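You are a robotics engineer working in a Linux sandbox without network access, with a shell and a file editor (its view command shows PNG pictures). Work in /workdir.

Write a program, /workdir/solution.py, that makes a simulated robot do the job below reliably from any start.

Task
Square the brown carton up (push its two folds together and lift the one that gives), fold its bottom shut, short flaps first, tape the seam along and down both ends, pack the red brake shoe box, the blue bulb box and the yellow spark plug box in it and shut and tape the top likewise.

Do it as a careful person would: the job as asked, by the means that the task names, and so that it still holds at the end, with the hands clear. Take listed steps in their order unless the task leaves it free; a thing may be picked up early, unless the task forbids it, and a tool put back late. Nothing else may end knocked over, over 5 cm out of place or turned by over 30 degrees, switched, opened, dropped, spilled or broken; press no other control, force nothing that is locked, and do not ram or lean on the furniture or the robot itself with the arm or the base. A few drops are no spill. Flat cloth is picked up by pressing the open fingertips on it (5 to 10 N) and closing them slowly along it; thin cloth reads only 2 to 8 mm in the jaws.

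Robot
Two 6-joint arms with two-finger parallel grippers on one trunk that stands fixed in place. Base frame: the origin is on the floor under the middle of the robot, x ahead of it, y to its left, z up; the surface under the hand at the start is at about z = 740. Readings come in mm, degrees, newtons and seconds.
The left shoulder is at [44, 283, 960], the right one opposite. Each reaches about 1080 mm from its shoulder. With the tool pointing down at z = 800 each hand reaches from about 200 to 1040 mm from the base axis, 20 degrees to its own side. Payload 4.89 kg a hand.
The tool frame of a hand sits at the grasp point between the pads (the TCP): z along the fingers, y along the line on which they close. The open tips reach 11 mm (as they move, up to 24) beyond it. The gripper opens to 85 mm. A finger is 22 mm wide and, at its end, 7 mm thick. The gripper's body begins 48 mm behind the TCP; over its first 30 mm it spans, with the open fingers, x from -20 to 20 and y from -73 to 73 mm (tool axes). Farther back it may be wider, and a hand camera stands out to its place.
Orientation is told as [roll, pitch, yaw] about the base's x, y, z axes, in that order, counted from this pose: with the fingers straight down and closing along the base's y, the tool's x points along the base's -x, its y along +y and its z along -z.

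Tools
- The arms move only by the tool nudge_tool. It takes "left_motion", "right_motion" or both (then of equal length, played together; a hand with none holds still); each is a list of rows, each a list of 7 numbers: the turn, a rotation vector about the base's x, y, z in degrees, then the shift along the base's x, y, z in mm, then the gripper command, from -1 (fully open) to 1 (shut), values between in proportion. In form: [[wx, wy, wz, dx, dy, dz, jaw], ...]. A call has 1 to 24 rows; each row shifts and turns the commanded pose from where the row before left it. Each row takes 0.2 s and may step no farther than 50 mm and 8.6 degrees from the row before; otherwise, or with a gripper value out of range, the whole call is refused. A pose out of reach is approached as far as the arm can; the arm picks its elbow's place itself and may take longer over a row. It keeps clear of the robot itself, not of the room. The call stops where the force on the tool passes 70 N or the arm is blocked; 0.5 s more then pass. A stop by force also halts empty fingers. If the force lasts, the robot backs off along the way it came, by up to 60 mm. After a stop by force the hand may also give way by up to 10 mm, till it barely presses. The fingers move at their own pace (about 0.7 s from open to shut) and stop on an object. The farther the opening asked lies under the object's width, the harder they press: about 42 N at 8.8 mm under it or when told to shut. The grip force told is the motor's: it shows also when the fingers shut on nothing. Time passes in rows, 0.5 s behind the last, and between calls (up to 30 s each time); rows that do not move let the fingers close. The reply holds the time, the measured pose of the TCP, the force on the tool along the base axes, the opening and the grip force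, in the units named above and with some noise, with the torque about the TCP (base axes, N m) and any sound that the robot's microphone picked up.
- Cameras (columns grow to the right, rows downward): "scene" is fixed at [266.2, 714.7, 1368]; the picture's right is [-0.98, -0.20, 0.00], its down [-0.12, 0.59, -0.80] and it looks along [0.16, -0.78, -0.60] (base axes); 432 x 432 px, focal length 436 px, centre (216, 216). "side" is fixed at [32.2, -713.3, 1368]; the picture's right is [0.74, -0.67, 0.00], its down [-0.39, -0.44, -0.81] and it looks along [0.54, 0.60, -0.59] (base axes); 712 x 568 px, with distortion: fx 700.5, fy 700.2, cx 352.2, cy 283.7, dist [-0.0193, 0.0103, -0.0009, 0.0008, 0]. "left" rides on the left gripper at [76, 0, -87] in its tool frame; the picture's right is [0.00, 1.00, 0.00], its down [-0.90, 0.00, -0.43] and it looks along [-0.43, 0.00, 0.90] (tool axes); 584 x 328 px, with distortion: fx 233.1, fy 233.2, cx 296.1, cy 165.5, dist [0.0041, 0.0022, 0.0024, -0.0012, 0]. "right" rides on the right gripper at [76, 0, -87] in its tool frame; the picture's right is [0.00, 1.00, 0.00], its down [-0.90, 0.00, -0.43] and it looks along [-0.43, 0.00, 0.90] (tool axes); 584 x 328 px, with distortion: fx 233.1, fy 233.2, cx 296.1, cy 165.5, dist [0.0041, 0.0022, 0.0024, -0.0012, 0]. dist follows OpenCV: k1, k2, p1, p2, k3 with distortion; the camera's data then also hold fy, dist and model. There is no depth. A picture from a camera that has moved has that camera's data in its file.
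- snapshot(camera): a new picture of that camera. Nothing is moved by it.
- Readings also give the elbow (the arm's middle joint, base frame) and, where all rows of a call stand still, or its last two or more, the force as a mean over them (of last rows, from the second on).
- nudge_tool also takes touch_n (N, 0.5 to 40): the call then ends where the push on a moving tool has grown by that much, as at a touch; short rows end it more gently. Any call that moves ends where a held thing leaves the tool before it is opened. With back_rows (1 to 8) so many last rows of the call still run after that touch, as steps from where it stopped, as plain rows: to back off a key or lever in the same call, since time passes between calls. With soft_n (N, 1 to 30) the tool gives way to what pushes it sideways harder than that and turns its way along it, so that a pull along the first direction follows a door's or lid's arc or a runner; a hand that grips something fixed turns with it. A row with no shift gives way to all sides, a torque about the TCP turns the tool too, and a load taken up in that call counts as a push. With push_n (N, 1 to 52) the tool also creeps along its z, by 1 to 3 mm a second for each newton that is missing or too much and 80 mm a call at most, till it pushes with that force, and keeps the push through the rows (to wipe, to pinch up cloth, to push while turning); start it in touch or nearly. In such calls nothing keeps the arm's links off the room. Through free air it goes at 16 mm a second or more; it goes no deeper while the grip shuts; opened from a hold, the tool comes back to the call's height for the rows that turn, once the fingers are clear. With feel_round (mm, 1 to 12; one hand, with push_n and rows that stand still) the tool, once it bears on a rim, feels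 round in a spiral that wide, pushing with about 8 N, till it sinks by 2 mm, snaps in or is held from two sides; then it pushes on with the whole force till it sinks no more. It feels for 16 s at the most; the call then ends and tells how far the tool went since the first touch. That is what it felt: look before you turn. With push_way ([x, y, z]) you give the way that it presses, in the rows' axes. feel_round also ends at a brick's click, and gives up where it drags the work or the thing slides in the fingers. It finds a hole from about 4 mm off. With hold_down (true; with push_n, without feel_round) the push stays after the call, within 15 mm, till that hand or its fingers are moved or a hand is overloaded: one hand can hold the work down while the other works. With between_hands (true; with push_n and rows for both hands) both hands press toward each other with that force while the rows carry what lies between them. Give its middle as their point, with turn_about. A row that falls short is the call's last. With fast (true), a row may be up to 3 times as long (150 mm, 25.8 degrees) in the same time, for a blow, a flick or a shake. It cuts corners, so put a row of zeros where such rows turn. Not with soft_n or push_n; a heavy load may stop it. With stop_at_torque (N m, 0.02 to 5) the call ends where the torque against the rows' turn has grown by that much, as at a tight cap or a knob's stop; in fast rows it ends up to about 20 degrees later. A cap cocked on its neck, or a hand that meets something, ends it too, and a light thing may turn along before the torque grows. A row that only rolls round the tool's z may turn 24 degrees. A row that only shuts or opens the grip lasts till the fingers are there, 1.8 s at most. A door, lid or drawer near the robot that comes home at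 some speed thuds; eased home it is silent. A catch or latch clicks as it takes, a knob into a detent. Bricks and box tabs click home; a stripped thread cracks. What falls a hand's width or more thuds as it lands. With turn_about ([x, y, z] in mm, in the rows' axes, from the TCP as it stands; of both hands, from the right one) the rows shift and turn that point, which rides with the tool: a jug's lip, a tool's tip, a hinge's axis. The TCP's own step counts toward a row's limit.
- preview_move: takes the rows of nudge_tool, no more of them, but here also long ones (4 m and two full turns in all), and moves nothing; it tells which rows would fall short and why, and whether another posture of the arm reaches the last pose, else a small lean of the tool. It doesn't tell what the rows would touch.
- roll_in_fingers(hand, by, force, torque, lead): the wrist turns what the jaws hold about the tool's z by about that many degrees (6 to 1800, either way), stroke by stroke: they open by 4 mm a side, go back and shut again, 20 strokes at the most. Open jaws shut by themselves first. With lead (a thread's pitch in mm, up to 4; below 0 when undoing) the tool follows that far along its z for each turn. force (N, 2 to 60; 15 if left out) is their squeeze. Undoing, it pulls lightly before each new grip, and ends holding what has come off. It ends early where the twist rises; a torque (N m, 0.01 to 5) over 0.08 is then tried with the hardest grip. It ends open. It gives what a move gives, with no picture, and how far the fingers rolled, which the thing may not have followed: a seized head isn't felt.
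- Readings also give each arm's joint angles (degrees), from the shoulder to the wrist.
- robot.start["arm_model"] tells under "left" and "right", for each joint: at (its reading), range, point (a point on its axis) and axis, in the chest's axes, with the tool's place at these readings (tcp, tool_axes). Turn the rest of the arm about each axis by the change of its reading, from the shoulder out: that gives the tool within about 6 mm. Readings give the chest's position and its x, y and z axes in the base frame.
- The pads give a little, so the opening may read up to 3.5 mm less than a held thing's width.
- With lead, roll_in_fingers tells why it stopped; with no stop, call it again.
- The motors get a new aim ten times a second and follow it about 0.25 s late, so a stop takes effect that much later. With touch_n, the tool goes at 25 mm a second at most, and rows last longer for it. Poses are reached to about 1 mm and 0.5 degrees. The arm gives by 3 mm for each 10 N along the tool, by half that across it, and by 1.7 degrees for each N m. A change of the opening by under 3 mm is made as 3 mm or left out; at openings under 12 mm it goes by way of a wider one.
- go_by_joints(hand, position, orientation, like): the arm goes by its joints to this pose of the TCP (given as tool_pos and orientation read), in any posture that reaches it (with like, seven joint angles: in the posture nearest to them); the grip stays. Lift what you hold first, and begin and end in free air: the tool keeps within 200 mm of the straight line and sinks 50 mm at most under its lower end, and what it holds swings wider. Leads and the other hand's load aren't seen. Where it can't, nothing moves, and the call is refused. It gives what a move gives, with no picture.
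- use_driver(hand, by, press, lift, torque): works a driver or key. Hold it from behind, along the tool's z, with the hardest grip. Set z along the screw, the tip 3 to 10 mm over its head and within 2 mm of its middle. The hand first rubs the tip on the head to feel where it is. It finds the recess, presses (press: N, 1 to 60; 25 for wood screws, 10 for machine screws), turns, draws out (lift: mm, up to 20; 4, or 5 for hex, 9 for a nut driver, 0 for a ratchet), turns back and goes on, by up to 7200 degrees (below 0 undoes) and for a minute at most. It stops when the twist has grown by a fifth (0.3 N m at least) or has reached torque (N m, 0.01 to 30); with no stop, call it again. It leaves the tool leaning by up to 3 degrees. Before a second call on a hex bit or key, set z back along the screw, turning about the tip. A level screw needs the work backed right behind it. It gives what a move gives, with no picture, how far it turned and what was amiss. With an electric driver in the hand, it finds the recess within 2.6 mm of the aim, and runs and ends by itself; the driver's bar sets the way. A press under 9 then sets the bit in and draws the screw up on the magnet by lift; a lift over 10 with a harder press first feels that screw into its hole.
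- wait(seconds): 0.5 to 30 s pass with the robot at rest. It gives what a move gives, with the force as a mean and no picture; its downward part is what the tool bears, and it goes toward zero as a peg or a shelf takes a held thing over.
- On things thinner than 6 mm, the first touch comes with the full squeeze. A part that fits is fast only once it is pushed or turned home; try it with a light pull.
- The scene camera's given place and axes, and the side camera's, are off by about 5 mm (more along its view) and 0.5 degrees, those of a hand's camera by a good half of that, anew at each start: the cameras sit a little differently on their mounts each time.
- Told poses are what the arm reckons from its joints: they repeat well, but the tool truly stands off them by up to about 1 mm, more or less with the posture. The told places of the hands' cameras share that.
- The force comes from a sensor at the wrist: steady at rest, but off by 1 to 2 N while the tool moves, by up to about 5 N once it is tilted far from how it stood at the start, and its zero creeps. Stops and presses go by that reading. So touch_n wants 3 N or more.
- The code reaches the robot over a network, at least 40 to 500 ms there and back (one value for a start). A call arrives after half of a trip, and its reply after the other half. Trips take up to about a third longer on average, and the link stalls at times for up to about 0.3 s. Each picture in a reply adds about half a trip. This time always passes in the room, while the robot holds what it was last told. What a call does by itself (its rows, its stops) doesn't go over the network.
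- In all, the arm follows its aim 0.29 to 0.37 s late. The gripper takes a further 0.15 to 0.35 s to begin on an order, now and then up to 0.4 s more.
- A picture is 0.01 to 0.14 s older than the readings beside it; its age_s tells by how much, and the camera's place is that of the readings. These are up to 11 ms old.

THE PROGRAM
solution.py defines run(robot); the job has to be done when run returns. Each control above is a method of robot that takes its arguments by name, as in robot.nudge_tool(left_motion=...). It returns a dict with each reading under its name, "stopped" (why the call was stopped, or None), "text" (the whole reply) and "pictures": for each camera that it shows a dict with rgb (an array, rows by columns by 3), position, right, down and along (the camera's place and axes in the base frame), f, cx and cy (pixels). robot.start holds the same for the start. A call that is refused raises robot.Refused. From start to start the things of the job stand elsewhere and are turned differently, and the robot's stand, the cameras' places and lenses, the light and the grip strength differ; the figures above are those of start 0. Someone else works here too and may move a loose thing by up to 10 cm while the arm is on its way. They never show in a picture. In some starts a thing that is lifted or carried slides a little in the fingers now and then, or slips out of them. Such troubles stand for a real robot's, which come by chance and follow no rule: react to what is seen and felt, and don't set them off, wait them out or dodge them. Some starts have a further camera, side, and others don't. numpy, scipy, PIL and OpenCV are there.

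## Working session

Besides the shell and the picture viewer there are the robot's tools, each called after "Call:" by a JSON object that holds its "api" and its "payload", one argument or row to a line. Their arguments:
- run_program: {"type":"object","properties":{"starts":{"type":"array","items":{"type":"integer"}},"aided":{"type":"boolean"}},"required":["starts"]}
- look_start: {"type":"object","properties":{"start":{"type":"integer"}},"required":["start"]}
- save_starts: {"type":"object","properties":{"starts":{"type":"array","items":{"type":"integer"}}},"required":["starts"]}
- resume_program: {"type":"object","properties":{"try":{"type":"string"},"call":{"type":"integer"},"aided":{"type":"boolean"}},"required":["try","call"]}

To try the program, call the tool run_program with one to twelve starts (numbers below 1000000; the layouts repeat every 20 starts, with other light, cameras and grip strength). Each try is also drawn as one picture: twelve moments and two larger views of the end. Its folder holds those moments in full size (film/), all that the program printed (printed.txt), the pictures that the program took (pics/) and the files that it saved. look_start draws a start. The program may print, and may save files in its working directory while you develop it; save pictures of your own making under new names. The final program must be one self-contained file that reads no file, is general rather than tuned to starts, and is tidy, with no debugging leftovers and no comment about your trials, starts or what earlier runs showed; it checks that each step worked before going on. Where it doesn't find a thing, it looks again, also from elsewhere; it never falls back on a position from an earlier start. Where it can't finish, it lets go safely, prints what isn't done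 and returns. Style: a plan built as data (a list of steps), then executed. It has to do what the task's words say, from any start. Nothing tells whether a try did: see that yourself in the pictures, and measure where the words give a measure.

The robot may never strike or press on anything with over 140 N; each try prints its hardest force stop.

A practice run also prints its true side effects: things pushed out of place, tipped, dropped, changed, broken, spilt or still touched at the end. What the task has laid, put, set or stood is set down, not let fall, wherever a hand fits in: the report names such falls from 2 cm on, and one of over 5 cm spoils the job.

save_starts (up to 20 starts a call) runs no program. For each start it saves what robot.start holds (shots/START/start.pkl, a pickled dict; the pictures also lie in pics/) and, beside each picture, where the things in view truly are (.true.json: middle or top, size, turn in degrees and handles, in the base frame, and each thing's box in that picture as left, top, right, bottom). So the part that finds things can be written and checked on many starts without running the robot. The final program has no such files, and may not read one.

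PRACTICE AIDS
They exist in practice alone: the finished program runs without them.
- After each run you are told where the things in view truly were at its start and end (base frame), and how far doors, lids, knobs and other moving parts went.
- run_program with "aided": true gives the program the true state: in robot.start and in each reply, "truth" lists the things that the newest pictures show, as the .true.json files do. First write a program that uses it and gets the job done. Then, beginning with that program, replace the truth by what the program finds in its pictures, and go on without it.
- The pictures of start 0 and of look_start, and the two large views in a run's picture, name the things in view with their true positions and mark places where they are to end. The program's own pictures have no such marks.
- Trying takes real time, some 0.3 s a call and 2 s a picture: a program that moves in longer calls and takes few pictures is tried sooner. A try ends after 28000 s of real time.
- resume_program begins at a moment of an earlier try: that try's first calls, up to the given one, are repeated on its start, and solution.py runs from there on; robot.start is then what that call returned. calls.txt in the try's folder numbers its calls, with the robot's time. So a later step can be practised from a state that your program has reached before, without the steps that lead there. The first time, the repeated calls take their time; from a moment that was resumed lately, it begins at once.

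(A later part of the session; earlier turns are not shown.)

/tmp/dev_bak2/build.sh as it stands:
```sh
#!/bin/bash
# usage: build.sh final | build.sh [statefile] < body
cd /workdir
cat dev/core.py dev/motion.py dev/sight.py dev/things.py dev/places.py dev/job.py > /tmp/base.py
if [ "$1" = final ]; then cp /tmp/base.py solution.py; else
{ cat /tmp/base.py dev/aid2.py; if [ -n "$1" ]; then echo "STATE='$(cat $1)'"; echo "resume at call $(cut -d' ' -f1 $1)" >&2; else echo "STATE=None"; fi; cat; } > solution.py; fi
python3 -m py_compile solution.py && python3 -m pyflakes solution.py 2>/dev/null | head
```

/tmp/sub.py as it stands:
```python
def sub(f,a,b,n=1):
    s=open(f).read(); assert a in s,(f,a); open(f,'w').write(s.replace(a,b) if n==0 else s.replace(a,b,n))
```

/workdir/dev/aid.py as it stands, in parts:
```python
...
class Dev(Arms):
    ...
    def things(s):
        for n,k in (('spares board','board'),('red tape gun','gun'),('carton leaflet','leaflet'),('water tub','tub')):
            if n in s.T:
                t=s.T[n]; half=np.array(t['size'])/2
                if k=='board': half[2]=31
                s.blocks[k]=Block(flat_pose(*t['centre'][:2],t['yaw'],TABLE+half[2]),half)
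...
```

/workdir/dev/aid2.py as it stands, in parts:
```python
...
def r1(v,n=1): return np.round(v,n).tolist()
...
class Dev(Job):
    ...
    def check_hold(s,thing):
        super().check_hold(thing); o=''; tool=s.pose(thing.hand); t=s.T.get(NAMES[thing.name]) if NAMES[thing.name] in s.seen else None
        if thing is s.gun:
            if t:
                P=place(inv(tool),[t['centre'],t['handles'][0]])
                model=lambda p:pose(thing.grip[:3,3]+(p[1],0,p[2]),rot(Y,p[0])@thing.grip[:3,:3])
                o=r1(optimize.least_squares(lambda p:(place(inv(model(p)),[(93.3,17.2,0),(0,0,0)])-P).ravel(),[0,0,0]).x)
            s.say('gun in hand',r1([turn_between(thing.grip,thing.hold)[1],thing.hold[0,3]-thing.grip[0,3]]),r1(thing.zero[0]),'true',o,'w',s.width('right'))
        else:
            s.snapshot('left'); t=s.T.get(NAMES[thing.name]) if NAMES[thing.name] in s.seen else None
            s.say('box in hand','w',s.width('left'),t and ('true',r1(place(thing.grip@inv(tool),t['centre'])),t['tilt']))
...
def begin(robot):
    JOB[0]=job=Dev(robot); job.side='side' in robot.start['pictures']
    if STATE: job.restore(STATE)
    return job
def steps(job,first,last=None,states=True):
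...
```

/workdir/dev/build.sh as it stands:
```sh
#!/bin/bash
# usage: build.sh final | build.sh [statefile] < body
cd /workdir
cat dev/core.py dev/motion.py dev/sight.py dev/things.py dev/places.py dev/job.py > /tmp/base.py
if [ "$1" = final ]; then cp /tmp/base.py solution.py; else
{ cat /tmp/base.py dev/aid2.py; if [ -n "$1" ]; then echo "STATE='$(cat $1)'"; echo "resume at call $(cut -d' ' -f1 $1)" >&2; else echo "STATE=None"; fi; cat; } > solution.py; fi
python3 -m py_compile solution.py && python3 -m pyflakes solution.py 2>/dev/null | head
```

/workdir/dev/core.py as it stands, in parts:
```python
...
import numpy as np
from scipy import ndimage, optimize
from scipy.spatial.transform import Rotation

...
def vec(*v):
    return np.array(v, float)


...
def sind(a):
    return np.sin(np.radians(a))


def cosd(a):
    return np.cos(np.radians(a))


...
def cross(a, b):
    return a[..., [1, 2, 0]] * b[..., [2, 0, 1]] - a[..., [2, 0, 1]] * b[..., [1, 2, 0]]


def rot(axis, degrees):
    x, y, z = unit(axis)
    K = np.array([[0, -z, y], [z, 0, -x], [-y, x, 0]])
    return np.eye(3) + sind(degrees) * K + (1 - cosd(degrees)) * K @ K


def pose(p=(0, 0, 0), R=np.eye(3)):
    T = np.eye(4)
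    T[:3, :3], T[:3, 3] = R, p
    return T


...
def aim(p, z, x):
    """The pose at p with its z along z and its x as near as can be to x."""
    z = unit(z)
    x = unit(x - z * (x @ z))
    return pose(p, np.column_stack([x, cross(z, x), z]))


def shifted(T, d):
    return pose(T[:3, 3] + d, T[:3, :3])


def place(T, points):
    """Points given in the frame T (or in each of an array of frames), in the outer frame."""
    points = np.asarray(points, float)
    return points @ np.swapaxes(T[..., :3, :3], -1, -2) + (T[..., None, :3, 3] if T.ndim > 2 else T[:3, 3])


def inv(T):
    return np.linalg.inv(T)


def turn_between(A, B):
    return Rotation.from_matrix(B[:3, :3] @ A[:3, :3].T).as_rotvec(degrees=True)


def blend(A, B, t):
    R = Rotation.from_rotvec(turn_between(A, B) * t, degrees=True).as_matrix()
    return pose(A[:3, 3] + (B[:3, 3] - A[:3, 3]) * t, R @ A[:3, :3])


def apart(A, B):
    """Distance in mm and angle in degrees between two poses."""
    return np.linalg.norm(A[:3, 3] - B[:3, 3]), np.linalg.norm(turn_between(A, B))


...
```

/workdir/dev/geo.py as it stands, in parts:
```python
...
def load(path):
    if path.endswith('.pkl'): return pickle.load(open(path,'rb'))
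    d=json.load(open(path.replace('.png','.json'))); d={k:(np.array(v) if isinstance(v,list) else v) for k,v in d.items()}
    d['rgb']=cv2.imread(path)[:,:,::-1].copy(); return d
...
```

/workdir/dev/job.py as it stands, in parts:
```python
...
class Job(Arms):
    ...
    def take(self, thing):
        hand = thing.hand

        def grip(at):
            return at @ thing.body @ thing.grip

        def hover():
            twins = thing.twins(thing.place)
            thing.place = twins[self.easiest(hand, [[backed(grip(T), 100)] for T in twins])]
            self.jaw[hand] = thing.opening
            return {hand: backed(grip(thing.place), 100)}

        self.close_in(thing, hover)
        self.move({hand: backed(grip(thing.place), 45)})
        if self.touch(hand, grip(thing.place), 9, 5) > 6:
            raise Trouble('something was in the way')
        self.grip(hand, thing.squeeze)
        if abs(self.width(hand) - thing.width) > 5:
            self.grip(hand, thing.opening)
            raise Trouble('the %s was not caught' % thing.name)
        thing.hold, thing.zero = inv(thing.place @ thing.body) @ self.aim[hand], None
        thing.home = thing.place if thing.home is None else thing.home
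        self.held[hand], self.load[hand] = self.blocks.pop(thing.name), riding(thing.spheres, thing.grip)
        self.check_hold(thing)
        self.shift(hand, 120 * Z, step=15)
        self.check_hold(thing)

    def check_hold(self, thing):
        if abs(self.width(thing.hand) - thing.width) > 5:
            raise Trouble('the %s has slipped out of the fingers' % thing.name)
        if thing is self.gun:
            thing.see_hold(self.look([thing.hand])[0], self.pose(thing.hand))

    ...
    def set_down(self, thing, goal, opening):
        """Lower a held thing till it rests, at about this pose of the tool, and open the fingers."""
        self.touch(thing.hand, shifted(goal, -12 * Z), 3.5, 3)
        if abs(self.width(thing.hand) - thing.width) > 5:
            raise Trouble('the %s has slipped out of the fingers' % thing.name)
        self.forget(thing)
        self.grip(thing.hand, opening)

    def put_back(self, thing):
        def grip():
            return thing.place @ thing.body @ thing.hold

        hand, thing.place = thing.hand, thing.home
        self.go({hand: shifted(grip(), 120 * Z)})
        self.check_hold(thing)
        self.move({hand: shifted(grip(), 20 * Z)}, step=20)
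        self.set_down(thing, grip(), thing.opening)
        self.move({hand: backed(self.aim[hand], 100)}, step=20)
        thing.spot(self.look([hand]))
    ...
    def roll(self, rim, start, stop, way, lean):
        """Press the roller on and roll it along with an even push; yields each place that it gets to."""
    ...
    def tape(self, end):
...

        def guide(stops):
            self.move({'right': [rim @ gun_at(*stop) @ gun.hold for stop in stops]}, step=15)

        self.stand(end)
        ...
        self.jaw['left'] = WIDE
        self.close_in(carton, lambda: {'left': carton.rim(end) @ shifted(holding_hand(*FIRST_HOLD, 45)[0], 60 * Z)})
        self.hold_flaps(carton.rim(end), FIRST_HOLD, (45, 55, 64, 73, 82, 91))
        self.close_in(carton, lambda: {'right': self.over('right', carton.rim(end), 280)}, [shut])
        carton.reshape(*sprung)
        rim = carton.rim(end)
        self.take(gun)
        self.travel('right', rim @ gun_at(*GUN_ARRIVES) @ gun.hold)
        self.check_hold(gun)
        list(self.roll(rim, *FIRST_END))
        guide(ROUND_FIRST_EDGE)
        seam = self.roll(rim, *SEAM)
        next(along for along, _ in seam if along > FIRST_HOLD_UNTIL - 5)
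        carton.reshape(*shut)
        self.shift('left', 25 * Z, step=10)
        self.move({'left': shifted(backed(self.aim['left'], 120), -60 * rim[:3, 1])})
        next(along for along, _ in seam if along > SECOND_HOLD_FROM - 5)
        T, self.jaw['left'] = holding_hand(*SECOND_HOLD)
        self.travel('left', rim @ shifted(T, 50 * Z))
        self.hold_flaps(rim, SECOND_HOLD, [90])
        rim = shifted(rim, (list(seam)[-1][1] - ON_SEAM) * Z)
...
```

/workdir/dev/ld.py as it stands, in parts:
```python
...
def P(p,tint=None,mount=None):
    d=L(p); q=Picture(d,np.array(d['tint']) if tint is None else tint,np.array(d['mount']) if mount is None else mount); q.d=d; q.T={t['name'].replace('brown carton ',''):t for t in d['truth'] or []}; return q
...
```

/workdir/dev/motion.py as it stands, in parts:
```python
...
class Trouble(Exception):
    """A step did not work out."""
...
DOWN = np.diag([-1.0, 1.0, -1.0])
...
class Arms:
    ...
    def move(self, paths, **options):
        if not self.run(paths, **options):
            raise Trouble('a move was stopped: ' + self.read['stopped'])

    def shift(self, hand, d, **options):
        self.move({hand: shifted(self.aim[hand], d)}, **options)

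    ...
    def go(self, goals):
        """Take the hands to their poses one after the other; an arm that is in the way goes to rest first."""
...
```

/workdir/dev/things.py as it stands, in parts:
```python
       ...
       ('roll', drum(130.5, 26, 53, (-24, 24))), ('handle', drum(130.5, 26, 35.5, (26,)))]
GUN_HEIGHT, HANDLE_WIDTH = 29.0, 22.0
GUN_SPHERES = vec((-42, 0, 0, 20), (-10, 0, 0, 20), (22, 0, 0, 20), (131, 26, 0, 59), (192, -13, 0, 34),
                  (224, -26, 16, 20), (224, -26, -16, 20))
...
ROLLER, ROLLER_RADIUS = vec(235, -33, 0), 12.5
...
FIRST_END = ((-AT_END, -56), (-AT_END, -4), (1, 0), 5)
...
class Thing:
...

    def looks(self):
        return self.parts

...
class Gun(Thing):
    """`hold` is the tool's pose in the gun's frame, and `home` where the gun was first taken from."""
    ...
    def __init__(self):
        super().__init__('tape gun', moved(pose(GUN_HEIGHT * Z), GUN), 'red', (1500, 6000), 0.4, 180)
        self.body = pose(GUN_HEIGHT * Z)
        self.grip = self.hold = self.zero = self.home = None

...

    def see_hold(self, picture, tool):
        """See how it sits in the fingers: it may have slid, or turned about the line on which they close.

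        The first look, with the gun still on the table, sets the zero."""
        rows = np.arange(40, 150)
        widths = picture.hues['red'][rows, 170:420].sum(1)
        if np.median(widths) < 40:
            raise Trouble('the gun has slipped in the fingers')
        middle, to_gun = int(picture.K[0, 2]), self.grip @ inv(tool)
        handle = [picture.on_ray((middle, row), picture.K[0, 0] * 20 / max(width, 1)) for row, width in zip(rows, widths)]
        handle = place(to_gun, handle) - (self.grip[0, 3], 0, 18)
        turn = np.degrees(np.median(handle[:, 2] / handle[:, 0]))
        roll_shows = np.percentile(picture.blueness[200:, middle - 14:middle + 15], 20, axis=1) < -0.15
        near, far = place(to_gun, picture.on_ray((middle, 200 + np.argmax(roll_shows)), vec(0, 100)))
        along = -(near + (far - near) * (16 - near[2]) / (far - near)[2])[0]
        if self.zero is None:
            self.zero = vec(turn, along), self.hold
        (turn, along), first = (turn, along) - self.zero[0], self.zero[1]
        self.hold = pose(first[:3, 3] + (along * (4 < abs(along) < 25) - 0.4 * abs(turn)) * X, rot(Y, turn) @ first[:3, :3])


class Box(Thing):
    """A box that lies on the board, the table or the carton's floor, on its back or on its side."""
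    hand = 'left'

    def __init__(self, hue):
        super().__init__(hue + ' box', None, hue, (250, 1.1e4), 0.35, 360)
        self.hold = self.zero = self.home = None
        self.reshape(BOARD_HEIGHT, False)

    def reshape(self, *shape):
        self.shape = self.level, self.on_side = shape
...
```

```bash
cd /workdir; cat > /tmp/e2.py <<'E'
exec(open('/tmp/sub.py').read())
sub('dev/core.py','from scipy import ndimage, optimize\n','from scipy import ndimage, optimize, stats\n')
s=open('dev/things.py').read()
i=s.index('    def see_hold(self, picture, tool):'); j=s.index('\n\nclass Box(Thing):')
s=s[:i]+'''    def way_up(self):
        """Held level, its weight would turn it in the fingers: so the handle is drawn up till it hangs head down."""
        x = self.grip[0, 3]
        return [pose((x, 0, (GUN_NOSE - x) * sind(a) - GUN_HEIGHT * (1 - cosd(a)) + under_nose), rot(Y, a)) @ pose(-x * X)
                for a, under_nose in ((0, 0), (12, 1), (24, 2), (36, 3), (48, 14), (60, 30), (70, 110))]

    def see_hold(self, picture, tool):
        """See how it sits in the fingers, from the two edges of the handle and the place where it meets the roll."""
        rows, middle = np.arange(4, 205), int(picture.K[0, 2])
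        slope = np.abs(ndimage.gaussian_filter(picture.rgb @ vec(1, -1, 0), (1, 1.2), order=(0, 1))) + 1e-3

        def edge(side):
            rough = 20 + np.argmax(picture.hues['red'][rows, middle + 20 * side::side] < 0.5, 1)
            rough = np.clip(np.polyval(stats.siegelslopes(rough, rows), rows), 20, 200).round().astype(int)
            near = rough[:, None] + np.arange(-4, 5)
            return stats.siegelslopes(np.average(near, 1, slope[rows[:, None], middle + side * near] ** 4), rows)

        def on_ray(row, depth):
            return place(inv(tool), picture.on_ray((middle, row), depth)) * (1, 0, 1)

        widths = np.add(edge(-1), edge(1))
        a, b = (on_ray(row, picture.K[0, 0] * EDGES_APART / np.polyval(widths, row)) for row in (20, 170))
        edges = aim(a, cross(b - a, Y), b - a) @ pose(-EDGES_HEIGHT * Z)
        roll_shows = np.percentile(picture.blueness[200:, middle - 14:middle + 15], 20, axis=1) < -0.15
        near, far = place(inv(edges), on_ray(200 + np.argmax(roll_shows), vec(0, 100)))
        end = near + (far - near) * (HANDLE_END[2] - near[2]) / (far - near)[2]
        hold = inv(edges @ pose(end - HANDLE_END))
        believable = np.max(np.divide(apart(hold, self.grip), (45, 35))) < 1
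        if believable and np.linalg.norm(place(hold @ inv(self.hold), ROLLER) - ROLLER) > 7:
            self.hold = hold
'''+s[j:]
open('dev/things.py','w').write(s)
sub('dev/things.py','GUN_HEIGHT, HANDLE_WIDTH = 29.0, 22.0\n','''GUN_HEIGHT, GUN_NOSE, HANDLE_WIDTH = 29.0, 243.0, 22.0
# The rounded handle as the camera of the hand that holds it sees it.
EDGES_APART, EDGES_HEIGHT, HANDLE_END = 20.0, 13.6, vec(68, 0, 16.3)
''')
sub('dev/things.py','self.grip = self.hold = self.zero = self.home = None','self.grip = self.hold = self.home = None')
sub('dev/things.py','self.hold = self.zero = self.home = None','self.hold = self.home = None')
sub('dev/things.py','''    def looks(self):
        """Its colour has''','''    def way_up(self):
        return [pose(), pose(120 * Z)]

    def looks(self):
        """Its colour has''')
sub('dev/job.py','''        thing.hold, thing.zero = inv(thing.place @ thing.body) @ self.aim[hand], None
''','''        thing.hold = inv(thing.place @ thing.body) @ self.aim[hand]
''')
sub('dev/job.py','''        self.check_hold(thing)
        self.shift(hand, 120 * Z, step=15)
''','''        self.move({hand: thing.place @ thing.body @ np.array(thing.way_up()[1:]) @ thing.hold}, step=15)
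''')
sub('dev/job.py','''        def grip():
            return thing.place @ thing.body @ thing.hold

        hand, thing.place = thing.hand, thing.home
        self.go({hand: shifted(grip(), 120 * Z)})
        self.check_hold(thing)
        self.move({hand: shifted(grip(), 20 * Z)}, step=20)
        self.set_down(thing, grip(), thing.opening)
''','''        """Lay a thing where it was taken from; if it has turned in the fingers, the table turns it back."""
        def way_down():
            level, poses = pose(thing.hold[:3, 3], thing.grip[:3, :3]), thing.way_up()[::-1]
            return [thing.place @ thing.body @ T @ blend(thing.hold, level, i / (len(poses) - 1))
                    for i, T in enumerate(poses)]

        hand, thing.place = thing.hand, thing.home
        self.go({hand: way_down()[0]})
        self.check_hold(thing)
        self.move({hand: [shifted(T, 10 * Z) for T in way_down()]}, step=15)
        self.set_down(thing, way_down()[-1], thing.opening)
''')
sub('dev/job.py','''        def guide(stops):
''','''        def guide(stops):
            self.check_hold(gun)
''')
sub('dev/job.py','''        self.check_hold(gun)
        list(self.roll(rim, *FIRST_END))
''','''        self.check_hold(gun)
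        if apart(gun.hold, gun.grip)[1] > 8:
            raise Trouble('the gun has turned in the fingers')
        list(self.roll(rim, *FIRST_END))
''')
sub('dev/aid2.py',"r1([turn_between(thing.grip,thing.hold)[1],thing.hold[0,3]-thing.grip[0,3]]),r1(thing.zero[0]),","r1([turn_between(thing.grip,thing.hold)[1],*(thing.hold-thing.grip)[[0,2],3]]),'N',s.read['right_finger_force'],")
E
python3 /tmp/e2.py; dev/build.sh final; cat > /tmp/h3.py <<'E'
exec(open('dev/ld.py').read()); D=pickle.load(open('/tmp/hold.pkl','rb'))
for d in D:
    f='runs/'+d['f']; p=P(f); r=p.d['read']; tool=pose(r['right_tool_pos'],Rotation.from_euler('xyz',r['right_orientation'],degrees=True).as_matrix()@DOWN)
    g=Gun(); g.grip=d['true']; g.hold=H=shifted(d['true'],20*Z); g.see_hold(p,tool)
    e=place(g.hold@inv(d['true']),ROLLER)-ROLLER
    if np.linalg.norm(e)>4.5: print(d['f'],e.round(1),g.hold is H)
E
python3 /tmp/h3.py; export OMP_NUM_THREADS=1; (python3 dev/dry.py 2 16 > /tmp/dry1.txt 2>&1 &) ; python3 dev/dry.py 17 11 7 4| cut -c1-200; cut -c1-200 /tmp/dry1.txt
```

```text
049_start36/c109r [ 0.  0. 20.] True
049_start36/c113r [ 0.  0. 20.] True
049_start57/c112r [ 5.2  0.  -6.1] False
049_start62/c120r [ 5.6  0.  -1.5] False
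049_start62/c391r [4.5 0.  1.1] False
17 (498, -216, -83) (411, -192, -125) c4 r1736 32s 1:{l.ground:-2} [(2,-90,45,35),(6,90,-45,40),(6,90,-60,24),(6,0,-30,27)]
11 (494, -258, -90) (407, -238, -125) c5 r1761 32s 1:{l.ground:-3,r.ground:4,r.tapegun:1} [(2,-90,15,39),(2,0,-45,38),(6,90,-45,9),(6,90,-75,14),(6,0,-30,18)]
7 (585, -174, -83) (438, -82, -125) c4 r1704 43s  [(2,-90,45,29),(6,0,-15,77),(6,-90,45,57),(6,-90,45,27)]
4 (487, -276, -90) (455, -271, -126) c6 r1850 40s 1:{l.ground*:3,l.ground:-10} [(2,-90,30,17),(2,0,-15,52),(6,0,-15,63),(6,-90,45,19),(6,-90,45,16),(6,0,-15,34)]
2 (611, -278, -67) (578, -96, -157) c5 r1873 79s  [(2,-90,45,19),(2,0,15,43),(6,-90,45,37),(6,-90,45,21),(6,0,15,20)]
16 (405, -97, -57) (441, -191, -126) c4 r1762 42s 1:{r.leaflet:-2} [(2,-90,45,20),(6,90,-45,20),(6,90,-60,28),(6,0,-15,26)]
```

```bash
cd /workdir
dev/build.sh <<'E'
def run(robot): steps(begin(robot),0)
E
grep -v "gun in hand\|touch" runs/049_start62/log.txt | cut -c1-150 | head -120
```

```text
[0 0s] == 0 look over the table wall 0 {}
[18 39s]   fit carton (3,0,[0,0,0,0,0,0,0,0]) (584, -195, -65) q0.97 n44980 err [0.8, 0.2] 0.6
[18 39s]   fit tape gun () (572, -630, 0) q0.86 n9795 err [-1.6, 0.1] -0.0
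[18 39s]   fit red box (18.0,False) (583, 101, 121) q0.70 n8787 err [1.3, 2.3] 0.5
[18 39s]   fit red box (18.0,True) (577, 97, 122) q0.72 n8179 err [-5.0, -1.8] 1.4
[18 39s]   fit red box (0,False) (586, 100, 121) q0.65 n7811 err [4.3, 1.2] 0.0
[18 39s]   fit red box (0,True) (581, 99, 123) q0.72 n7689 err [-0.9, 0.1] 1.6
[18 39s]   fit blue box (18.0,False) (662, 142, 119) q0.73 n6100 err [0.3, 0.7] 0.7
[18 39s]   fit blue box (18.0,True) (662, 142, 118) q0.74 n6089 err [-0.3, 1.1] 0.4
[18 39s]   fit blue box (0,False) (671, 146, 118) q0.69 n5415 err [8.6, 4.9] -0.5
[18 39s]   fit blue box (0,True) (670, 146, 117) q0.70 n5492 err [7.9, 5.0] -0.6
[18 39s]   fit yellow box (18.0,False) (737, 182, 119) q0.59 n3628 err [-0.5, 2.0] 4.9
[18 39s]   fit yellow box (18.0,True) (737, 181, 120) q0.59 n3630 err [-1.0, 1.0] 5.8
[18 39s]   fit yellow box (0,False) (748, 193, 120) q0.57 n3312 err [9.8, 12.8] 6.4
[18 39s]   fit yellow box (0,True) (747, 192, 120) q0.58 n3351 err [9.4, 12.1] 6.2
[18 39s]   fit leaflet () (1084, -158, -6) q0.72 n16315 
[19 39s] s0 [583.0, -195.0, 742.0] -66.0 0  
[19 39s] == 1 square the carton up wall 103 {'nudge_tool': 50, 'snapshot': 30}
[23 70s]   fit carton (3,0,[0,0,0,0,0,0,0,0]) (586, -194, -65) q0.97 n11389 err [2.5, 0.9] 0.6
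[27 78s]    OFF {'left': [14.4, 2.4], 'right': [16.1, 2.3]} {'left': [36.0, 43.0, 0.0, 89.0, 130.0, 91.0, -30.0], 'right': [-16.0, 38.0, 0.0, 99.0, 13
[27 78s] squeeze [46.6, 42.3]
[37 110s] s1 [601.0, -275.0, 742.0] -67.0 0  bw91 lw89 rw89 bbf0 lbf0 rbf0 btf0 ltf0 rtf0 ftf0
[37 110s] == 2 stand it bottom up wall 349 {'nudge_tool': 154, 'snapshot': 69, 'wait': 12}
[37 110s] carry (608, -280, -67) -90 -> (608, -280, -67) -90.0 45.0 room [14.8]
[44 154s]   fit carton (90,-90,[0,0,0,0,0,0,0,0]) (601, -276, 114) q0.93 n20081 err [0.3, 0.4] 0.6
[47 162s] squeeze [26.3, 25.5]
[53 171s]   fit carton (90,-180,[0,0,0,0,0,0,0,0]) (611, -278, -67) q0.95 n20080 err [2.7, 1.3] -0.1
[53 171s] carry (611, -278, -67) -180.0 -> (581, -102, -157) 0.0 30.0 room [70.0]
[57 180s]   fit carton (90,-180,[0,0,0,0,0,0,0,0]) (607, -279, -67) q0.95 n18749 err [-2.0, -0.0] 0.1
[60 187s] squeeze [23.7, 22.2]
[66 198s]   fit carton (90,-180,[0,0,0,0,0,0,0,0]) (581, -101, -156) q0.95 n18015 err [-0.7, 2.8] 1.1
[67 198s] s2 [548.0, -24.0, 876.0] -157.0 90  bw90 lw90 rw90 bbf0 lbf0 rbf0 fbf0 ltf0 rtf0 ftf0
[67 198s] == 3 fold the short bottom flaps wall 477 {'nudge_tool': 253, 'snapshot': 89, 'wait': 16}
[72 207s]   fit carton (90,-180,[0,0,0,0,0,0,0,0]) (580, -103, 23) q0.90 n15228 err [-1.3, 1.4] -0.1
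[81 231s]   fit carton (90,-180,[88,88,0,0,0,0,0,0]) (581, -104, -156) q0.91 n24955 err [0.7, 0.5] 0.7
[81 231s]   fit carton (90,-180,[0,88,0,0,0,0,0,0]) (581, -104, 24) q0.82 n23282 err [0.8, 0.6] 0.7
[81 231s]   fit carton (90,-180,[88,0,0,0,0,0,0,0]) (581, -104, -156) q0.82 n23303 err [0.9, 0.8] 0.7
[82 231s] s3 [546.0, -25.0, 876.0] -157.0 90  bw90 lw90 rw90 bbf0 lbf89 rbf89 fbf0 btf0 ltf0 rtf0 ftf0
[82 231s] == 4 fold the long bottom flaps wall 541 {'nudge_tool': 293, 'snapshot': 101, 'wait': 26}
[86 242s]   fit carton (90,-180,[88,88,0,0,0,0,0,0]) (579, -105, -157) q0.94 n20999 err [-1.7, -0.4] -0.1
[95 263s]   fit carton (90,-180,[88,88,53,53,0,0,0,0]) (578, -105, 23) q0.91 n19944 err [-2.3, 0.3] 0.4
[95 263s]   fit carton (90,-180,[88,88,0,53,0,0,0,0]) (578, -105, 23) q0.76 n17351 err [-2.3, 0.2] 0.4
[95 263s]   fit carton (90,-180,[88,88,53,0,0,0,0,0]) (578, -105, -157) q0.76 n17351 err [-2.1, 0.3] 0.3
[96 263s] s4 [546.0, -25.0, 876.0] -157.0 90  bw90 lw90 rw90 bbf52 lbf89 rbf89 fbf52 btf0 ltf0 rtf0 ftf0
[96 263s] == 5 tape the bottom wall 603 {'nudge_tool': 332, 'snapshot': 111, 'wait': 37}
[99 269s]   fit carton (90,-180,[88,88,53,53,0,0,0,0]) (581, -102, 23) q0.89 n17400 err [0.6, 2.8] 0.3
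[99 269s]   fit carton (90,-180,[90,90,90,90,0,0,0,0]) (579, -103, 23) q0.93 n15260 err [-1.2, 2.5] 0.2
[106 283s] held [1.0, 0.3, -2.7]
[109 285s]   fit carton (90,-180,[90,90,90,90,0,0,0,0]) (584, -105, -157) q0.90 n28051 err [5.1, -3.6] -3.5
[112 293s]   fit tape gun () (571, -631, 0) q0.86 n6441 err [-2.8, -0.7] 0.1
[130 324s] rolled [-129.0, -1.0, -40.0] [-129.0, -1.0, -5.0] 3
[155 367s] held [0.5, -0.0, -2.5]
[157 371s] rolled [-100.0, -1.0, 16.0] [120.0, -1.0, 16.0] 12
[170 390s] rolled [138.0, -2.0, -23.0] [138.0, -2.0, -57.0] 3
[171 395s] heard snap
[180 411s]   fit tape gun () (571, -632, 0) q0.86 n6362 err [-3.8, -0.7] -0.1
[184 418s]   fit carton (90,-180,[90,90,90,90,0,0,0,0]) (579, -101, -154) q0.93 n15090 err [-0.7, 1.0] 0.4
[184 418s] tape seen [1.0, 1.0, 1.0]
[185 418s] s5 [545.0, -23.0, 876.0] -154.0 90  bw92 lw88 rw88 bbf90 lbf90 rbf90 fbf90 btf2 ltf0 rtf0 ftf0
[185 418s] == 6 stand it upright wall 1012 {'nudge_tool': 702, 'snapshot': 135, 'wait': 49}
[185 418s] carry (579, -101, -154) -180.0 -> (608, -280, -67) -90 45.0 room [36.5]
[190 431s]   fit carton (90,-180,[90,90,90,90,0,0,0,0]) (579, -97, -150) q0.93 n17159 err [-0.6, 4.6] 4.5
[194 435s]   fit carton (90,-180,[90,90,90,90,0,0,0,0]) (579, -101, -154) q0.91 n16835 err [-0.5, 0.8] 0.0
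[198 440s]   fit carton (90,-180,[90,90,90,90,0,0,0,0]) (579, -98, -150) q0.94 n17351 err [-0.7, 3.7] 4.1
[203 446s]   fit carton (90,-180,[90,90,90,90,0,0,0,0]) (579, -97, -148) q0.91 n16711 err [-0.7, 5.3] 5.6
[206 452s] squeeze [27.2, 27.5]
[212 464s]   fit carton (90,90,[90,90,90,90,0,0,0,0]) (606, -279, -67) q0.92 n17368 err [-1.5, 0.4] -0.5
[212 464s] carry (606, -279, -67) 90.0 -> (608, -280, -67) 0 0.0 room [68.2]
[217 474s]   fit carton (90,90,[90,90,90,90,0,0,0,0]) (533, -312, 114) q0.94 n15937 err [-74.5, -33.3] -0.1
[220 480s] squeeze [23.7, 23.5]
[225 488s]   fit carton (90,90,[90,90,90,90,0,0,0,0]) (534, -313, 113) q0.94 n15904 err [-75.3, -32.5] 0.0
[225 488s] carry (609, -281, -67) 90.0 -> (608, -280, -67) -90.0 45.0 room [14.1]
[230 498s]   fit carton (90,90,[90,90,90,90,0,0,0,0]) (608, -279, -66) q0.92 n13500 err [-1.3, 1.2] 0.8
[233 504s] squeeze [24.8, 23.9]
[238 513s]   fit carton (90,0,[90,90,90,90,0,0,0,0]) (612, -280, -67) q0.96 n13372 err [4.3, -0.1] 0.0
[238 513s] carry (612, -280, -67) 0.0 -> (581, -102, -157) 0.0 15.0 room [22.3]
[244 524s]   fit carton (90,0,[90,90,90,90,0,0,0,0]) (606, -279, -68) q0.93 n12266 err [-2.0, 0.2] -0.6
[247 530s] squeeze [23.8, 24.8]
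[253 542s]   fit carton (90,0,[90,90,90,90,0,0,0,0]) (583, -100, -156) q0.95 n11865 err [1.2, 4.2] 2.2
[254 542s] s6 [616.0, -184.0, 792.0] -158.0 90  bw91 lw89 rw89 bbf90 lbf90 rbf90 fbf90 btf1 ltf0 rtf0
[254 542s] == 7 pack the red brake shoe box wall 1241 {'nudge_tool': 874, 'snapshot': 172, 'wait': 56}
[259 551s]   fit red box (18.0,False) (582, 100, 121) q0.84 n4351 err [0.2, 1.0] -0.1
[263 558s] box in hand w 56.0 ('true', [0.9, -0.0, -0.2], 0)
[265 561s] box in hand w 56.0 ('true', [-0.1, -0.7, -0.1], 0)
[270 568s]   fit carton (90,0,[90,90,90,90,0,0,0,0]) (581, -106, -157) q0.90 n16594 err [-0.5, -1.2] 1.0
[271 568s] box in hand w 56.0 ('true', [0.7, -0.1, -0.5], 0)
[277 588s]   fit red box (7.0,False) (632, -94, -101) q0.57 n1753 err [-0.6, 1.8] -0.3
[278 588s] s7 [616.0, -184.0, 792.0] -158.0 90  bw91 lw89 rw89 bbf90 lbf90 rbf90 fbf90 btf1 ltf0 rtf0 ftf1
[278 588s] == 8 pack the blue bulb box wall 1324 {'nudge_tool': 941, 'snapshot': 187, 'wait': 56}
[282 594s]   fit blue box (18.0,False) (662, 142, 117) q0.83 n2766 err [0.3, 1.2] -0.6
[286 601s] box in hand w 44.0 ('true', [1.3, 0.2, -0.6], 0)
[288 604s] box in hand w 44.0 ('true', [1.3, -0.6, -0.8], 0)
[293 610s]   fit carton (90,0,[90,90,90,90,0,0,0,0]) (584, -104, 23) q0.89 n16755 err [2.1, 0.5] 0.9
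[294 610s] box in hand w 44.0 ('true', [1.1, -0.8, -1.0], 0)
[300 630s]   fit blue box (7.0,False) (539, -145, -30) q0.72 n1306 err [0.6, 1.8] 0.2
[301 630s] s8 [616.0, -184.0, 792.0] -158.0 90  bw91 lw89 rw89 bbf90 lbf90 rbf90 fbf90 btf1 ltf0 rtf0 ftf1
[301 630s] == 9 pack the yellow spark plug box wall 1392 {'nudge_tool': 996, 'snapshot': 199, 'wait': 56}
[305 637s]   fit yellow box (18.0,False) (737, 181, -66) q0.79 n2127 err [-0.8, 0.6] 0.1
[307 639s]   fit yellow box (18.0,False) (738, 181, 114) q0.82 n2192 err [-0.5, 0.7] 0.1
[311 646s] box in hand w 28.0 ('true', [1.2, -0.1, 1.0], 0)
[313 648s] box in hand w 28.0 ('true', [1.1, -0.5, 0.7], 0)
[318 657s]   fit carton (90,0,[90,90,90,90,0,0,0,0]) (581, -100, -156) q0.84 n18926 err [-0.4, 4.3] 1.7
[319 657s] box in hand w 28.0 ('true', [-0.0, -0.3, 0.1], 0)
[325 676s]   fit yellow box (7.0,False) (571, -68, 64) q0.58 n952 err [1.5, 1.4] -0.8
[326 676s] s9 [616.0, -184.0, 792.0] -158.0 90  bw91 lw89 rw89 bbf90 lbf90 rbf90 fbf90 btf1 ltf0 rtf0 ftf1
[326 676s] == 10 fold the short top flaps wall 1462 {'nudge_tool': 1052, 'snapshot': 212, 'wait': 56}
[333 691s]   fit carton (90,0,[90,90,90,90,0,0,0,0]) (579, -101, 23) q0.82 n12886 err [-2.1, 3.1] 1.0
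[342 714s]   fit carton (90,0,[90,90,90,90,71,71,0,0]) (581, -101, 23) q0.84 n18237 err [-0.9, 3.2] 1.1
[342 714s]   fit carton (90,0,[90,90,90,90,0,71,0,0]) (581, -101, 23) q0.74 n17168 err [-0.6, 3.0] 1.2
[342 714s]   fit carton (90,0,[90,90,90,90,71,0,0,0]) (581, -101, -157) q0.74 n17155 err [-0.8, 3.2] 1.1
[343 714s] s10 [616.0, -184.0, 792.0] -158.0 90  bw91 lw89 rw89 bbf90 lbf90 rbf90 fbf90 btf1 ltf69 rtf70 ftf1
[343 714s] == 11 fold the long top flaps wall 1522 {'nudge_tool': 1091, 'snapshot': 221, 'wait': 66}
[348 727s]   fit carton (90,0,[90,90,90,90,71,71,0,0]) (580, -105, 22) q0.91 n18742 err [-1.3, -0.6] 0.5
[366 771s]   fit carton (90,0,[90,90,90,90,71,71,53,53]) (580, -105, -158) q0.88 n17916 err [-1.3, -0.5] 0.3
[366 771s]   fit carton (90,0,[90,90,90,90,71,71,0,53]) (580, -104, -157) q0.73 n15735 err [-1.3, 0.4] 0.6
[366 771s]   fit carton (90,0,[90,90,90,90,71,71,53,0]) (579, -106, -158) q0.71 n15187 err [-2.6, -1.0] 0.3
[367 771s] s11 [616.0, -184.0, 792.0] -158.0 90  bw91 lw89 rw89 bbf90 lbf90 rbf90 fbf90 btf52 ltf88 rtf88 ftf52
[367 771s] == 12 tape the top wall 1633 {'nudge_tool': 1178, 'snapshot': 230, 'wait': 78}
[370 777s]   fit carton (90,0,[90,90,90,90,71,71,53,53]) (584, -102, -157) q0.84 n15702 err [2.9, 2.9] 1.0
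[370 777s]   fit carton (90,0,[90,90,90,90,90,90,90,90]) (582, -102, -158) q0.92 n14201 err [0.0, 2.9] -0.0
```

Call:
{"api": "run_program", "payload": {
  "starts": [36,57,31,23],
  "aided": true
}}

```text
start 36: the program ran to its end; ended at 543 s after 270 calls; force stops 0; side effects: spares carton back bottom is still touched; spares carton front bottom is still touched; parcel gun is still touched; picture: runs/050_start36/film.png
truly, at the start (base frame, mm): brown carton middle [421.0, -77.0, 742.0], turned 4.0 degrees; red brake shoe box middle [537.0, 354.0, 776.0], turned -9.0 degrees; brown carton inside top [424.0, -121.0, 828.0], turned 4.0 degrees; blue bulb box middle [518.0, 266.0, 780.0], turned -12.0 degrees; yellow spark plug box middle [500.0, 183.0, 771.0], turned -16.0 degrees; carton leaflet middle [844.0, -237.0, 873.0], turned -101.0 degrees; brown carton right bottom flap middle [632.0, -153.0, 745.0], turned to -0.0 degrees (shut 90.0, open 0.0); brown carton back bottom flap middle [597.0, -159.0, 752.0], turned to 0.0 degrees (shut 90.0, open 0.0); spares board middle [518.0, 266.0, 749.0], turned -12.0 degrees; brown carton back wall middle [591.0, -65.0, 752.0], turned to 178.0 degrees (shut 90.0, open 0.0); brown carton back top flap middle [584.0, 28.0, 752.0], turned to 0.0 degrees (shut 90.0, open 0.0); brown carton front top flap middle [415.0, 17.0, 742.0], turned to 0.0 degrees (shut 90.0, open 0.0); brown carton left top flap middle [380.0, 11.0, 749.0], turned to 0.0 degrees (shut 90.0, open 0.0); brown carton front bottom flap middle [427.0, -170.0, 742.0], turned to 0.0 degrees (shut 90.0, open 0.0); brown carton left bottom flap middle [392.0, -169.0, 749.0], turned to 0.0 degrees (shut 90.0, open 0.0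); red tape gun middle [427.0, -499.0, 769.0], turned -4.0 degrees
truly, at the end (base frame, mm): brown carton middle [362.0, -153.0, 876.0], turned -121.0 degrees; red brake shoe box middle [537.0, 354.0, 776.0], turned -9.0 degrees; brown carton inside top [436.0, -198.0, 921.0], turned -121.0 degrees; blue bulb box middle [518.0, 266.0, 780.0], turned -12.0 degrees; yellow spark plug box middle [500.0, 183.0, 771.0], turned -16.0 degrees; brown carton right bottom flap middle [395.0, -269.0, 923.0], turned to 90.0 degrees (shut 90.0, open 0.0); red tape gun middle [554.0, -25.0, 1065.0], turned 10.0 degrees; brown carton right wall middle [371.0, -305.0, 876.0], turned to 87.7 degrees (shut 90.0, open 0.0); brown carton back bottom flap middle [470.0, -226.0, 927.0], turned to 90.3 degrees (shut 90.0, open 0.0); brown carton front bottom flap middle [399.0, -175.0, 927.0], turned to 90.3 degrees (shut 90.0, open 0.0); brown carton back wall middle [507.0, -249.0, 876.0], turned to 92.3 degrees (shut 90.0, open 0.0); brown carton left bottom flap middle [474.0, -133.0, 923.0], turned to 90.0 degrees (shut 90.0, open 0.0); brown carton right top flap middle [371.0, -305.0, 786.0], turned to -0.0 degrees (shut 90.0, open 0.0); brown carton front top flap middle [362.0, -153.0, 783.0], turned to -0.1 degrees (shut 90.0, open 0.0); brown carton back top flap middle [506.0, -248.0, 783.0], turned to 1.7 degrees (shut 90.0, open 0.0); brown carton left wall middle [498.0, -97.0, 876.0], turned to 87.7 degrees (shut 90.0, open 0.0)
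truly, parts that move: brown carton right bottom flap turns from 90 (shut) to 0 (open) degrees: -0 at the start, -0 to 149.4 on the way, 90 at the end; brown carton back bottom flap turns from 90 (shut) to 0 (open) degrees: 0 at the start, 0 to 90.3 on the way, 90.3 at the end; brown carton back wall turns from 90 (shut) to 0 (open) degrees: 178 at the start, 45 to 178 on the way, 92.3 at the end; brown carton back top flap turns from 90 (shut) to 0 (open) degrees: 0 at the start, -0.1 to 2.6 on the way, 1.7 at the end; brown carton front top flap turns from 90 (shut) to 0 (open) degrees: 0 at the start, -0.9 to 1.2 on the way, -0.1 at the end; brown carton left top flap turns from 90 (shut) to 0 (open) degrees: 0 at the start, 0 to 0 on the way, 0 at the end; brown carton front bottom flap turns from 90 (shut) to 0 (open) degrees: 0 at the start, 0 to 90.3 on the way, 90.3 at the end; brown carton left bottom flap turns from 90 (shut) to 0 (open) degrees: 0 at the start, 0 to 147.4 on the way, 90 at the end
[127 293s] TROUBLE tape (0,) no tape is heard coming off the roll
[228 465s] TROUBLE tape (0,) no tape is heard coming off the roll
[269 542s] TROUBLE tape (0,) the gun has turned in the fingers
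Traceback (most recent call last):
  File "solution.py", line 1819, in steps
    if not job.do(*entry): job.say('GAVE UP at',k,brief=True); break
           ~~~~~~^^^^^^^^
  File "solution.py", line 1252, in do
    trouble = self.attempt(step, *details)
  File "solution.py", line 1730, in attempt
    if s.troubles>=s.most or s.read['t']>1300: raise KeyError('enough')
                                               ^^^^^^^^^^^^^^^^^^^^^^^^
KeyError: 'enough'

start 57: the program ran to its end; ended at 757 s after 427 calls; force stops 0; side effects: none; picture: runs/050_start57/film.png
truly, at the start (base frame, mm): brown carton middle [355.0, -119.0, 742.0], turned -89.0 degrees; red brake shoe box middle [442.0, 285.0, 776.0], turned -25.0 degrees; brown carton inside top [311.0, -120.0, 828.0], turned -89.0 degrees; blue bulb box middle [398.0, 206.0, 780.0], turned -29.0 degrees; yellow spark plug box middle [357.0, 131.0, 771.0], turned -32.0 degrees; carton leaflet middle [787.0, -105.0, 873.0], turned -71.0 degrees; brown carton back top flap middle [453.0, -286.0, 752.0], turned to 0.0 degrees (shut 90.0, open 0.0); spares board middle [398.0, 206.0, 749.0], turned -29.0 degrees; brown carton right top flap middle [450.0, -321.0, 745.0], turned to -0.0 degrees (shut 90.0, open 0.0); brown carton front top flap middle [449.0, -116.0, 742.0], turned to 0.0 degrees (shut 90.0, open 0.0); brown carton back wall middle [359.0, -288.0, 752.0], turned to 178.0 degrees (shut 90.0, open 0.0); brown carton right wall middle [360.0, -324.0, 745.0], turned to 2.0 degrees (shut 90.0, open 0.0); brown carton left top flap middle [444.0, -81.0, 749.0], turned to 0.0 degrees (shut 90.0, open 0.0); water tub middle [766.0, 300.0, 767.0], turned -90.0 degrees
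truly, at the end (base frame, mm): brown carton middle [489.0, -212.0, 792.0], turned -123.0 degrees; red tape gun middle [375.0, -559.0, 769.0], turned -1.0 degrees; spares board middle [398.0, 206.0, 749.0], turned -29.0 degrees; brown carton right top flap middle [372.0, -232.0, 839.0], turned to 90.0 degrees (shut 90.0, open 0.0); brown carton right wall middle [349.0, -269.0, 792.0], turned to 88.6 degrees (shut 90.0, open 0.0)
truly, parts that move: brown carton back top flap turns from 90 (shut) to 0 (open) degrees: 0 at the start, 0 to 90.3 on the way, 90.3 at the end; brown carton right top flap turns from 90 (shut) to 0 (open) degrees: -0 at the start, -0 to 118.8 on the way, 90 at the end; brown carton front top flap turns from 90 (shut) to 0 (open) degrees: 0 at the start, -0.9 to 90.3 on the way, 90.3 at the end; brown carton back wall turns from 90 (shut) to 0 (open) degrees: 178 at the start, 45 to 178 on the way, 91.4 at the end; brown carton right wall turns from 90 (shut) to 0 (open) degrees: 2 at the start, 2 to 135 on the way, 88.6 at the end; brown carton left top flap turns from 90 (shut) to 0 (open) degrees: 0 at the start, 0 to 119.5 on the way, 90 at the end; brown carton back bottom flap turns from 90 (shut) to 0 (open) degrees: 0 at the start, 0 to 90.3 on the way, 90 at the end; brown carton right bottom flap turns from 90 (shut) to 0 (open) degrees: -0 at the start, -0 to 149.4 on the way, 89.8 at the end
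[427 756s] all done

start 31: the program ran to its end; ended at 806 s after 440 calls; force stops 0; side effects: none; picture: runs/050_start31/film.png
truly, at the start (base frame, mm): brown carton middle [381.0, -140.0, 742.0], turned -92.0 degrees; red brake shoe box middle [464.0, 116.0, 776.0], turned -87.0 degrees; brown carton inside top [337.0, -139.0, 828.0], turned -92.0 degrees; blue bulb box middle [374.0, 116.0, 780.0], turned -91.0 degrees; yellow spark plug box middle [289.0, 117.0, 771.0], turned -94.0 degrees; brown carton back top flap middle [470.0, -313.0, 752.0], turned to 0.0 degrees (shut 90.0, open 0.0); carton leaflet middle [767.0, -201.0, 873.0], turned -99.0 degrees; brown carton right top flap middle [465.0, -348.0, 745.0], turned to -0.0 degrees (shut 90.0, open 0.0); brown carton front top flap middle [475.0, -143.0, 742.0], turned to 0.0 degrees (shut 90.0, open 0.0); brown carton left top flap middle [472.0, -108.0, 749.0], turned to 0.0 degrees (shut 90.0, open 0.0); brown carton back wall middle [376.0, -310.0, 752.0], turned to 178.0 degrees (shut 90.0, open 0.0); brown carton right wall middle [375.0, -345.0, 745.0], turned to 2.0 degrees (shut 90.0, open 0.0); brown carton left wall middle [382.0, -105.0, 749.0], turned to 2.0 degrees (shut 90.0, open 0.0); brown carton back bottom flap middle [282.0, -307.0, 752.0], turned to 0.0 degrees (shut 90.0, open 0.0); brown carton right bottom flap middle [285.0, -342.0, 745.0], turned to -0.0 degrees (shut 90.0, open 0.0); spares board middle [374.0, 116.0, 749.0], turned -91.0 degrees
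truly, at the end (base frame, mm): brown carton middle [476.0, -270.0, 792.0], turned -124.0 degrees; red tape gun middle [381.0, -546.0, 769.0], turned -1.0 degrees; brown carton right top flap middle [358.0, -288.0, 839.0], turned to 90.0 degrees (shut 90.0, open 0.0); brown carton right wall middle [334.0, -324.0, 792.0], turned to 88.6 degrees (shut 90.0, open 0.0); brown carton front top flap middle [440.0, -246.0, 843.0], turned to 90.3 degrees (shut 90.0, open 0.0); brown carton back top flap middle [365.0, -200.0, 843.0], turned to 90.3 degrees (shut 90.0, open 0.0)
truly, parts that move: brown carton back top flap turns from 90 (shut) to 0 (open) degrees: 0 at the start, -0.3 to 90.3 on the way, 90.3 at the end; brown carton right top flap turns from 90 (shut) to 0 (open) degrees: -0 at the start, -0 to 119.9 on the way, 90 at the end; brown carton front top flap turns from 90 (shut) to 0 (open) degrees: 0 at the start, -0.4 to 90.3 on the way, 90.3 at the end; brown carton left top flap turns from 90 (shut) to 0 (open) degrees: 0 at the start, 0 to 117.9 on the way, 90 at the end; brown carton back wall turns from 90 (shut) to 0 (open) degrees: 178 at the start, 45 to 178 on the way, 91.4 at the end; brown carton right wall turns from 90 (shut) to 0 (open) degrees: 2 at the start, 2 to 135 on the way, 88.6 at the end; brown carton left wall turns from 90 (shut) to 0 (open) degrees: 2 at the start, 2 to 135 on the way, 88.6 at the end; brown carton back bottom flap turns from 90 (shut) to 0 (open) degrees: 0 at the start, 0 to 90.3 on the way, 90 at the end
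[440 806s] all done

start 23: the program ran to its end; ended at 784 s after 434 calls; force stops 0; side effects: none; picture: runs/050_start23/film.png
truly, at the start (base frame, mm): brown carton middle [381.0, -115.0, 742.0], turned -90.0 degrees; red brake shoe box middle [378.0, 136.0, 776.0], turned 96.0 degrees; brown carton inside top [336.0, -115.0, 828.0], turned -90.0 degrees; blue bulb box middle [468.0, 139.0, 780.0], turned 92.0 degrees; yellow spark plug box middle [553.0, 142.0, 771.0], turned 89.0 degrees; spares board middle [468.0, 139.0, 749.0], turned 92.0 degrees; brown carton back top flap middle [475.0, -285.0, 752.0], turned to 0.0 degrees (shut 90.0, open 0.0); carton leaflet middle [836.0, -200.0, 873.0], turned -90.0 degrees; water tub middle [766.0, 300.0, 767.0], turned -90.0 degrees; red tape gun middle [411.0, -540.0, 769.0], turned 0.0 degrees; brown carton back wall middle [381.0, -285.0, 752.0], turned to 178.0 degrees (shut 90.0, open 0.0); brown carton left top flap middle [471.0, -80.0, 749.0], turned to 0.0 degrees (shut 90.0, open 0.0); brown carton left wall middle [381.0, -80.0, 749.0], turned to 2.0 degrees (shut 90.0, open 0.0)
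truly, at the end (base frame, mm): brown carton middle [530.0, -194.0, 792.0], turned -126.0 degrees; red tape gun middle [410.0, -540.0, 769.0], turned -1.0 degrees; brown carton right top flap middle [412.0, -208.0, 839.0], turned to 90.0 degrees (shut 90.0, open 0.0); spares board middle [468.0, 139.0, 749.0], turned 92.0 degrees
truly, parts that move: brown carton back top flap turns from 90 (shut) to 0 (open) degrees: 0 at the start, 0 to 90.3 on the way, 90.3 at the end; brown carton back wall turns from 90 (shut) to 0 (open) degrees: 178 at the start, 45 to 178 on the way, 91.3 at the end; brown carton left top flap turns from 90 (shut) to 0 (open) degrees: 0 at the start, 0 to 118.8 on the way, 90 at the end; brown carton left wall turns from 90 (shut) to 0 (open) degrees: 2 at the start, 2 to 135 on the way, 88.7 at the end; brown carton front top flap turns from 90 (shut) to 0 (open) degrees: 0 at the start, -0.7 to 90.3 on the way, 90.3 at the end; brown carton back bottom flap turns from 90 (shut) to 0 (open) degrees: 0 at the start, 0 to 90.3 on the way, 90 at the end; brown carton left bottom flap turns from 90 (shut) to 0 (open) degrees: 0 at the start, 0 to 147.9 on the way, 89.8 at the end; brown carton front bottom flap turns from 90 (shut) to 0 (open) degrees: 0 at the start, 0 to 90.3 on the way, 90 at the end
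[245 452s] TROUBLE pack ('blue',) something was in the way
[434 784s] all done
```

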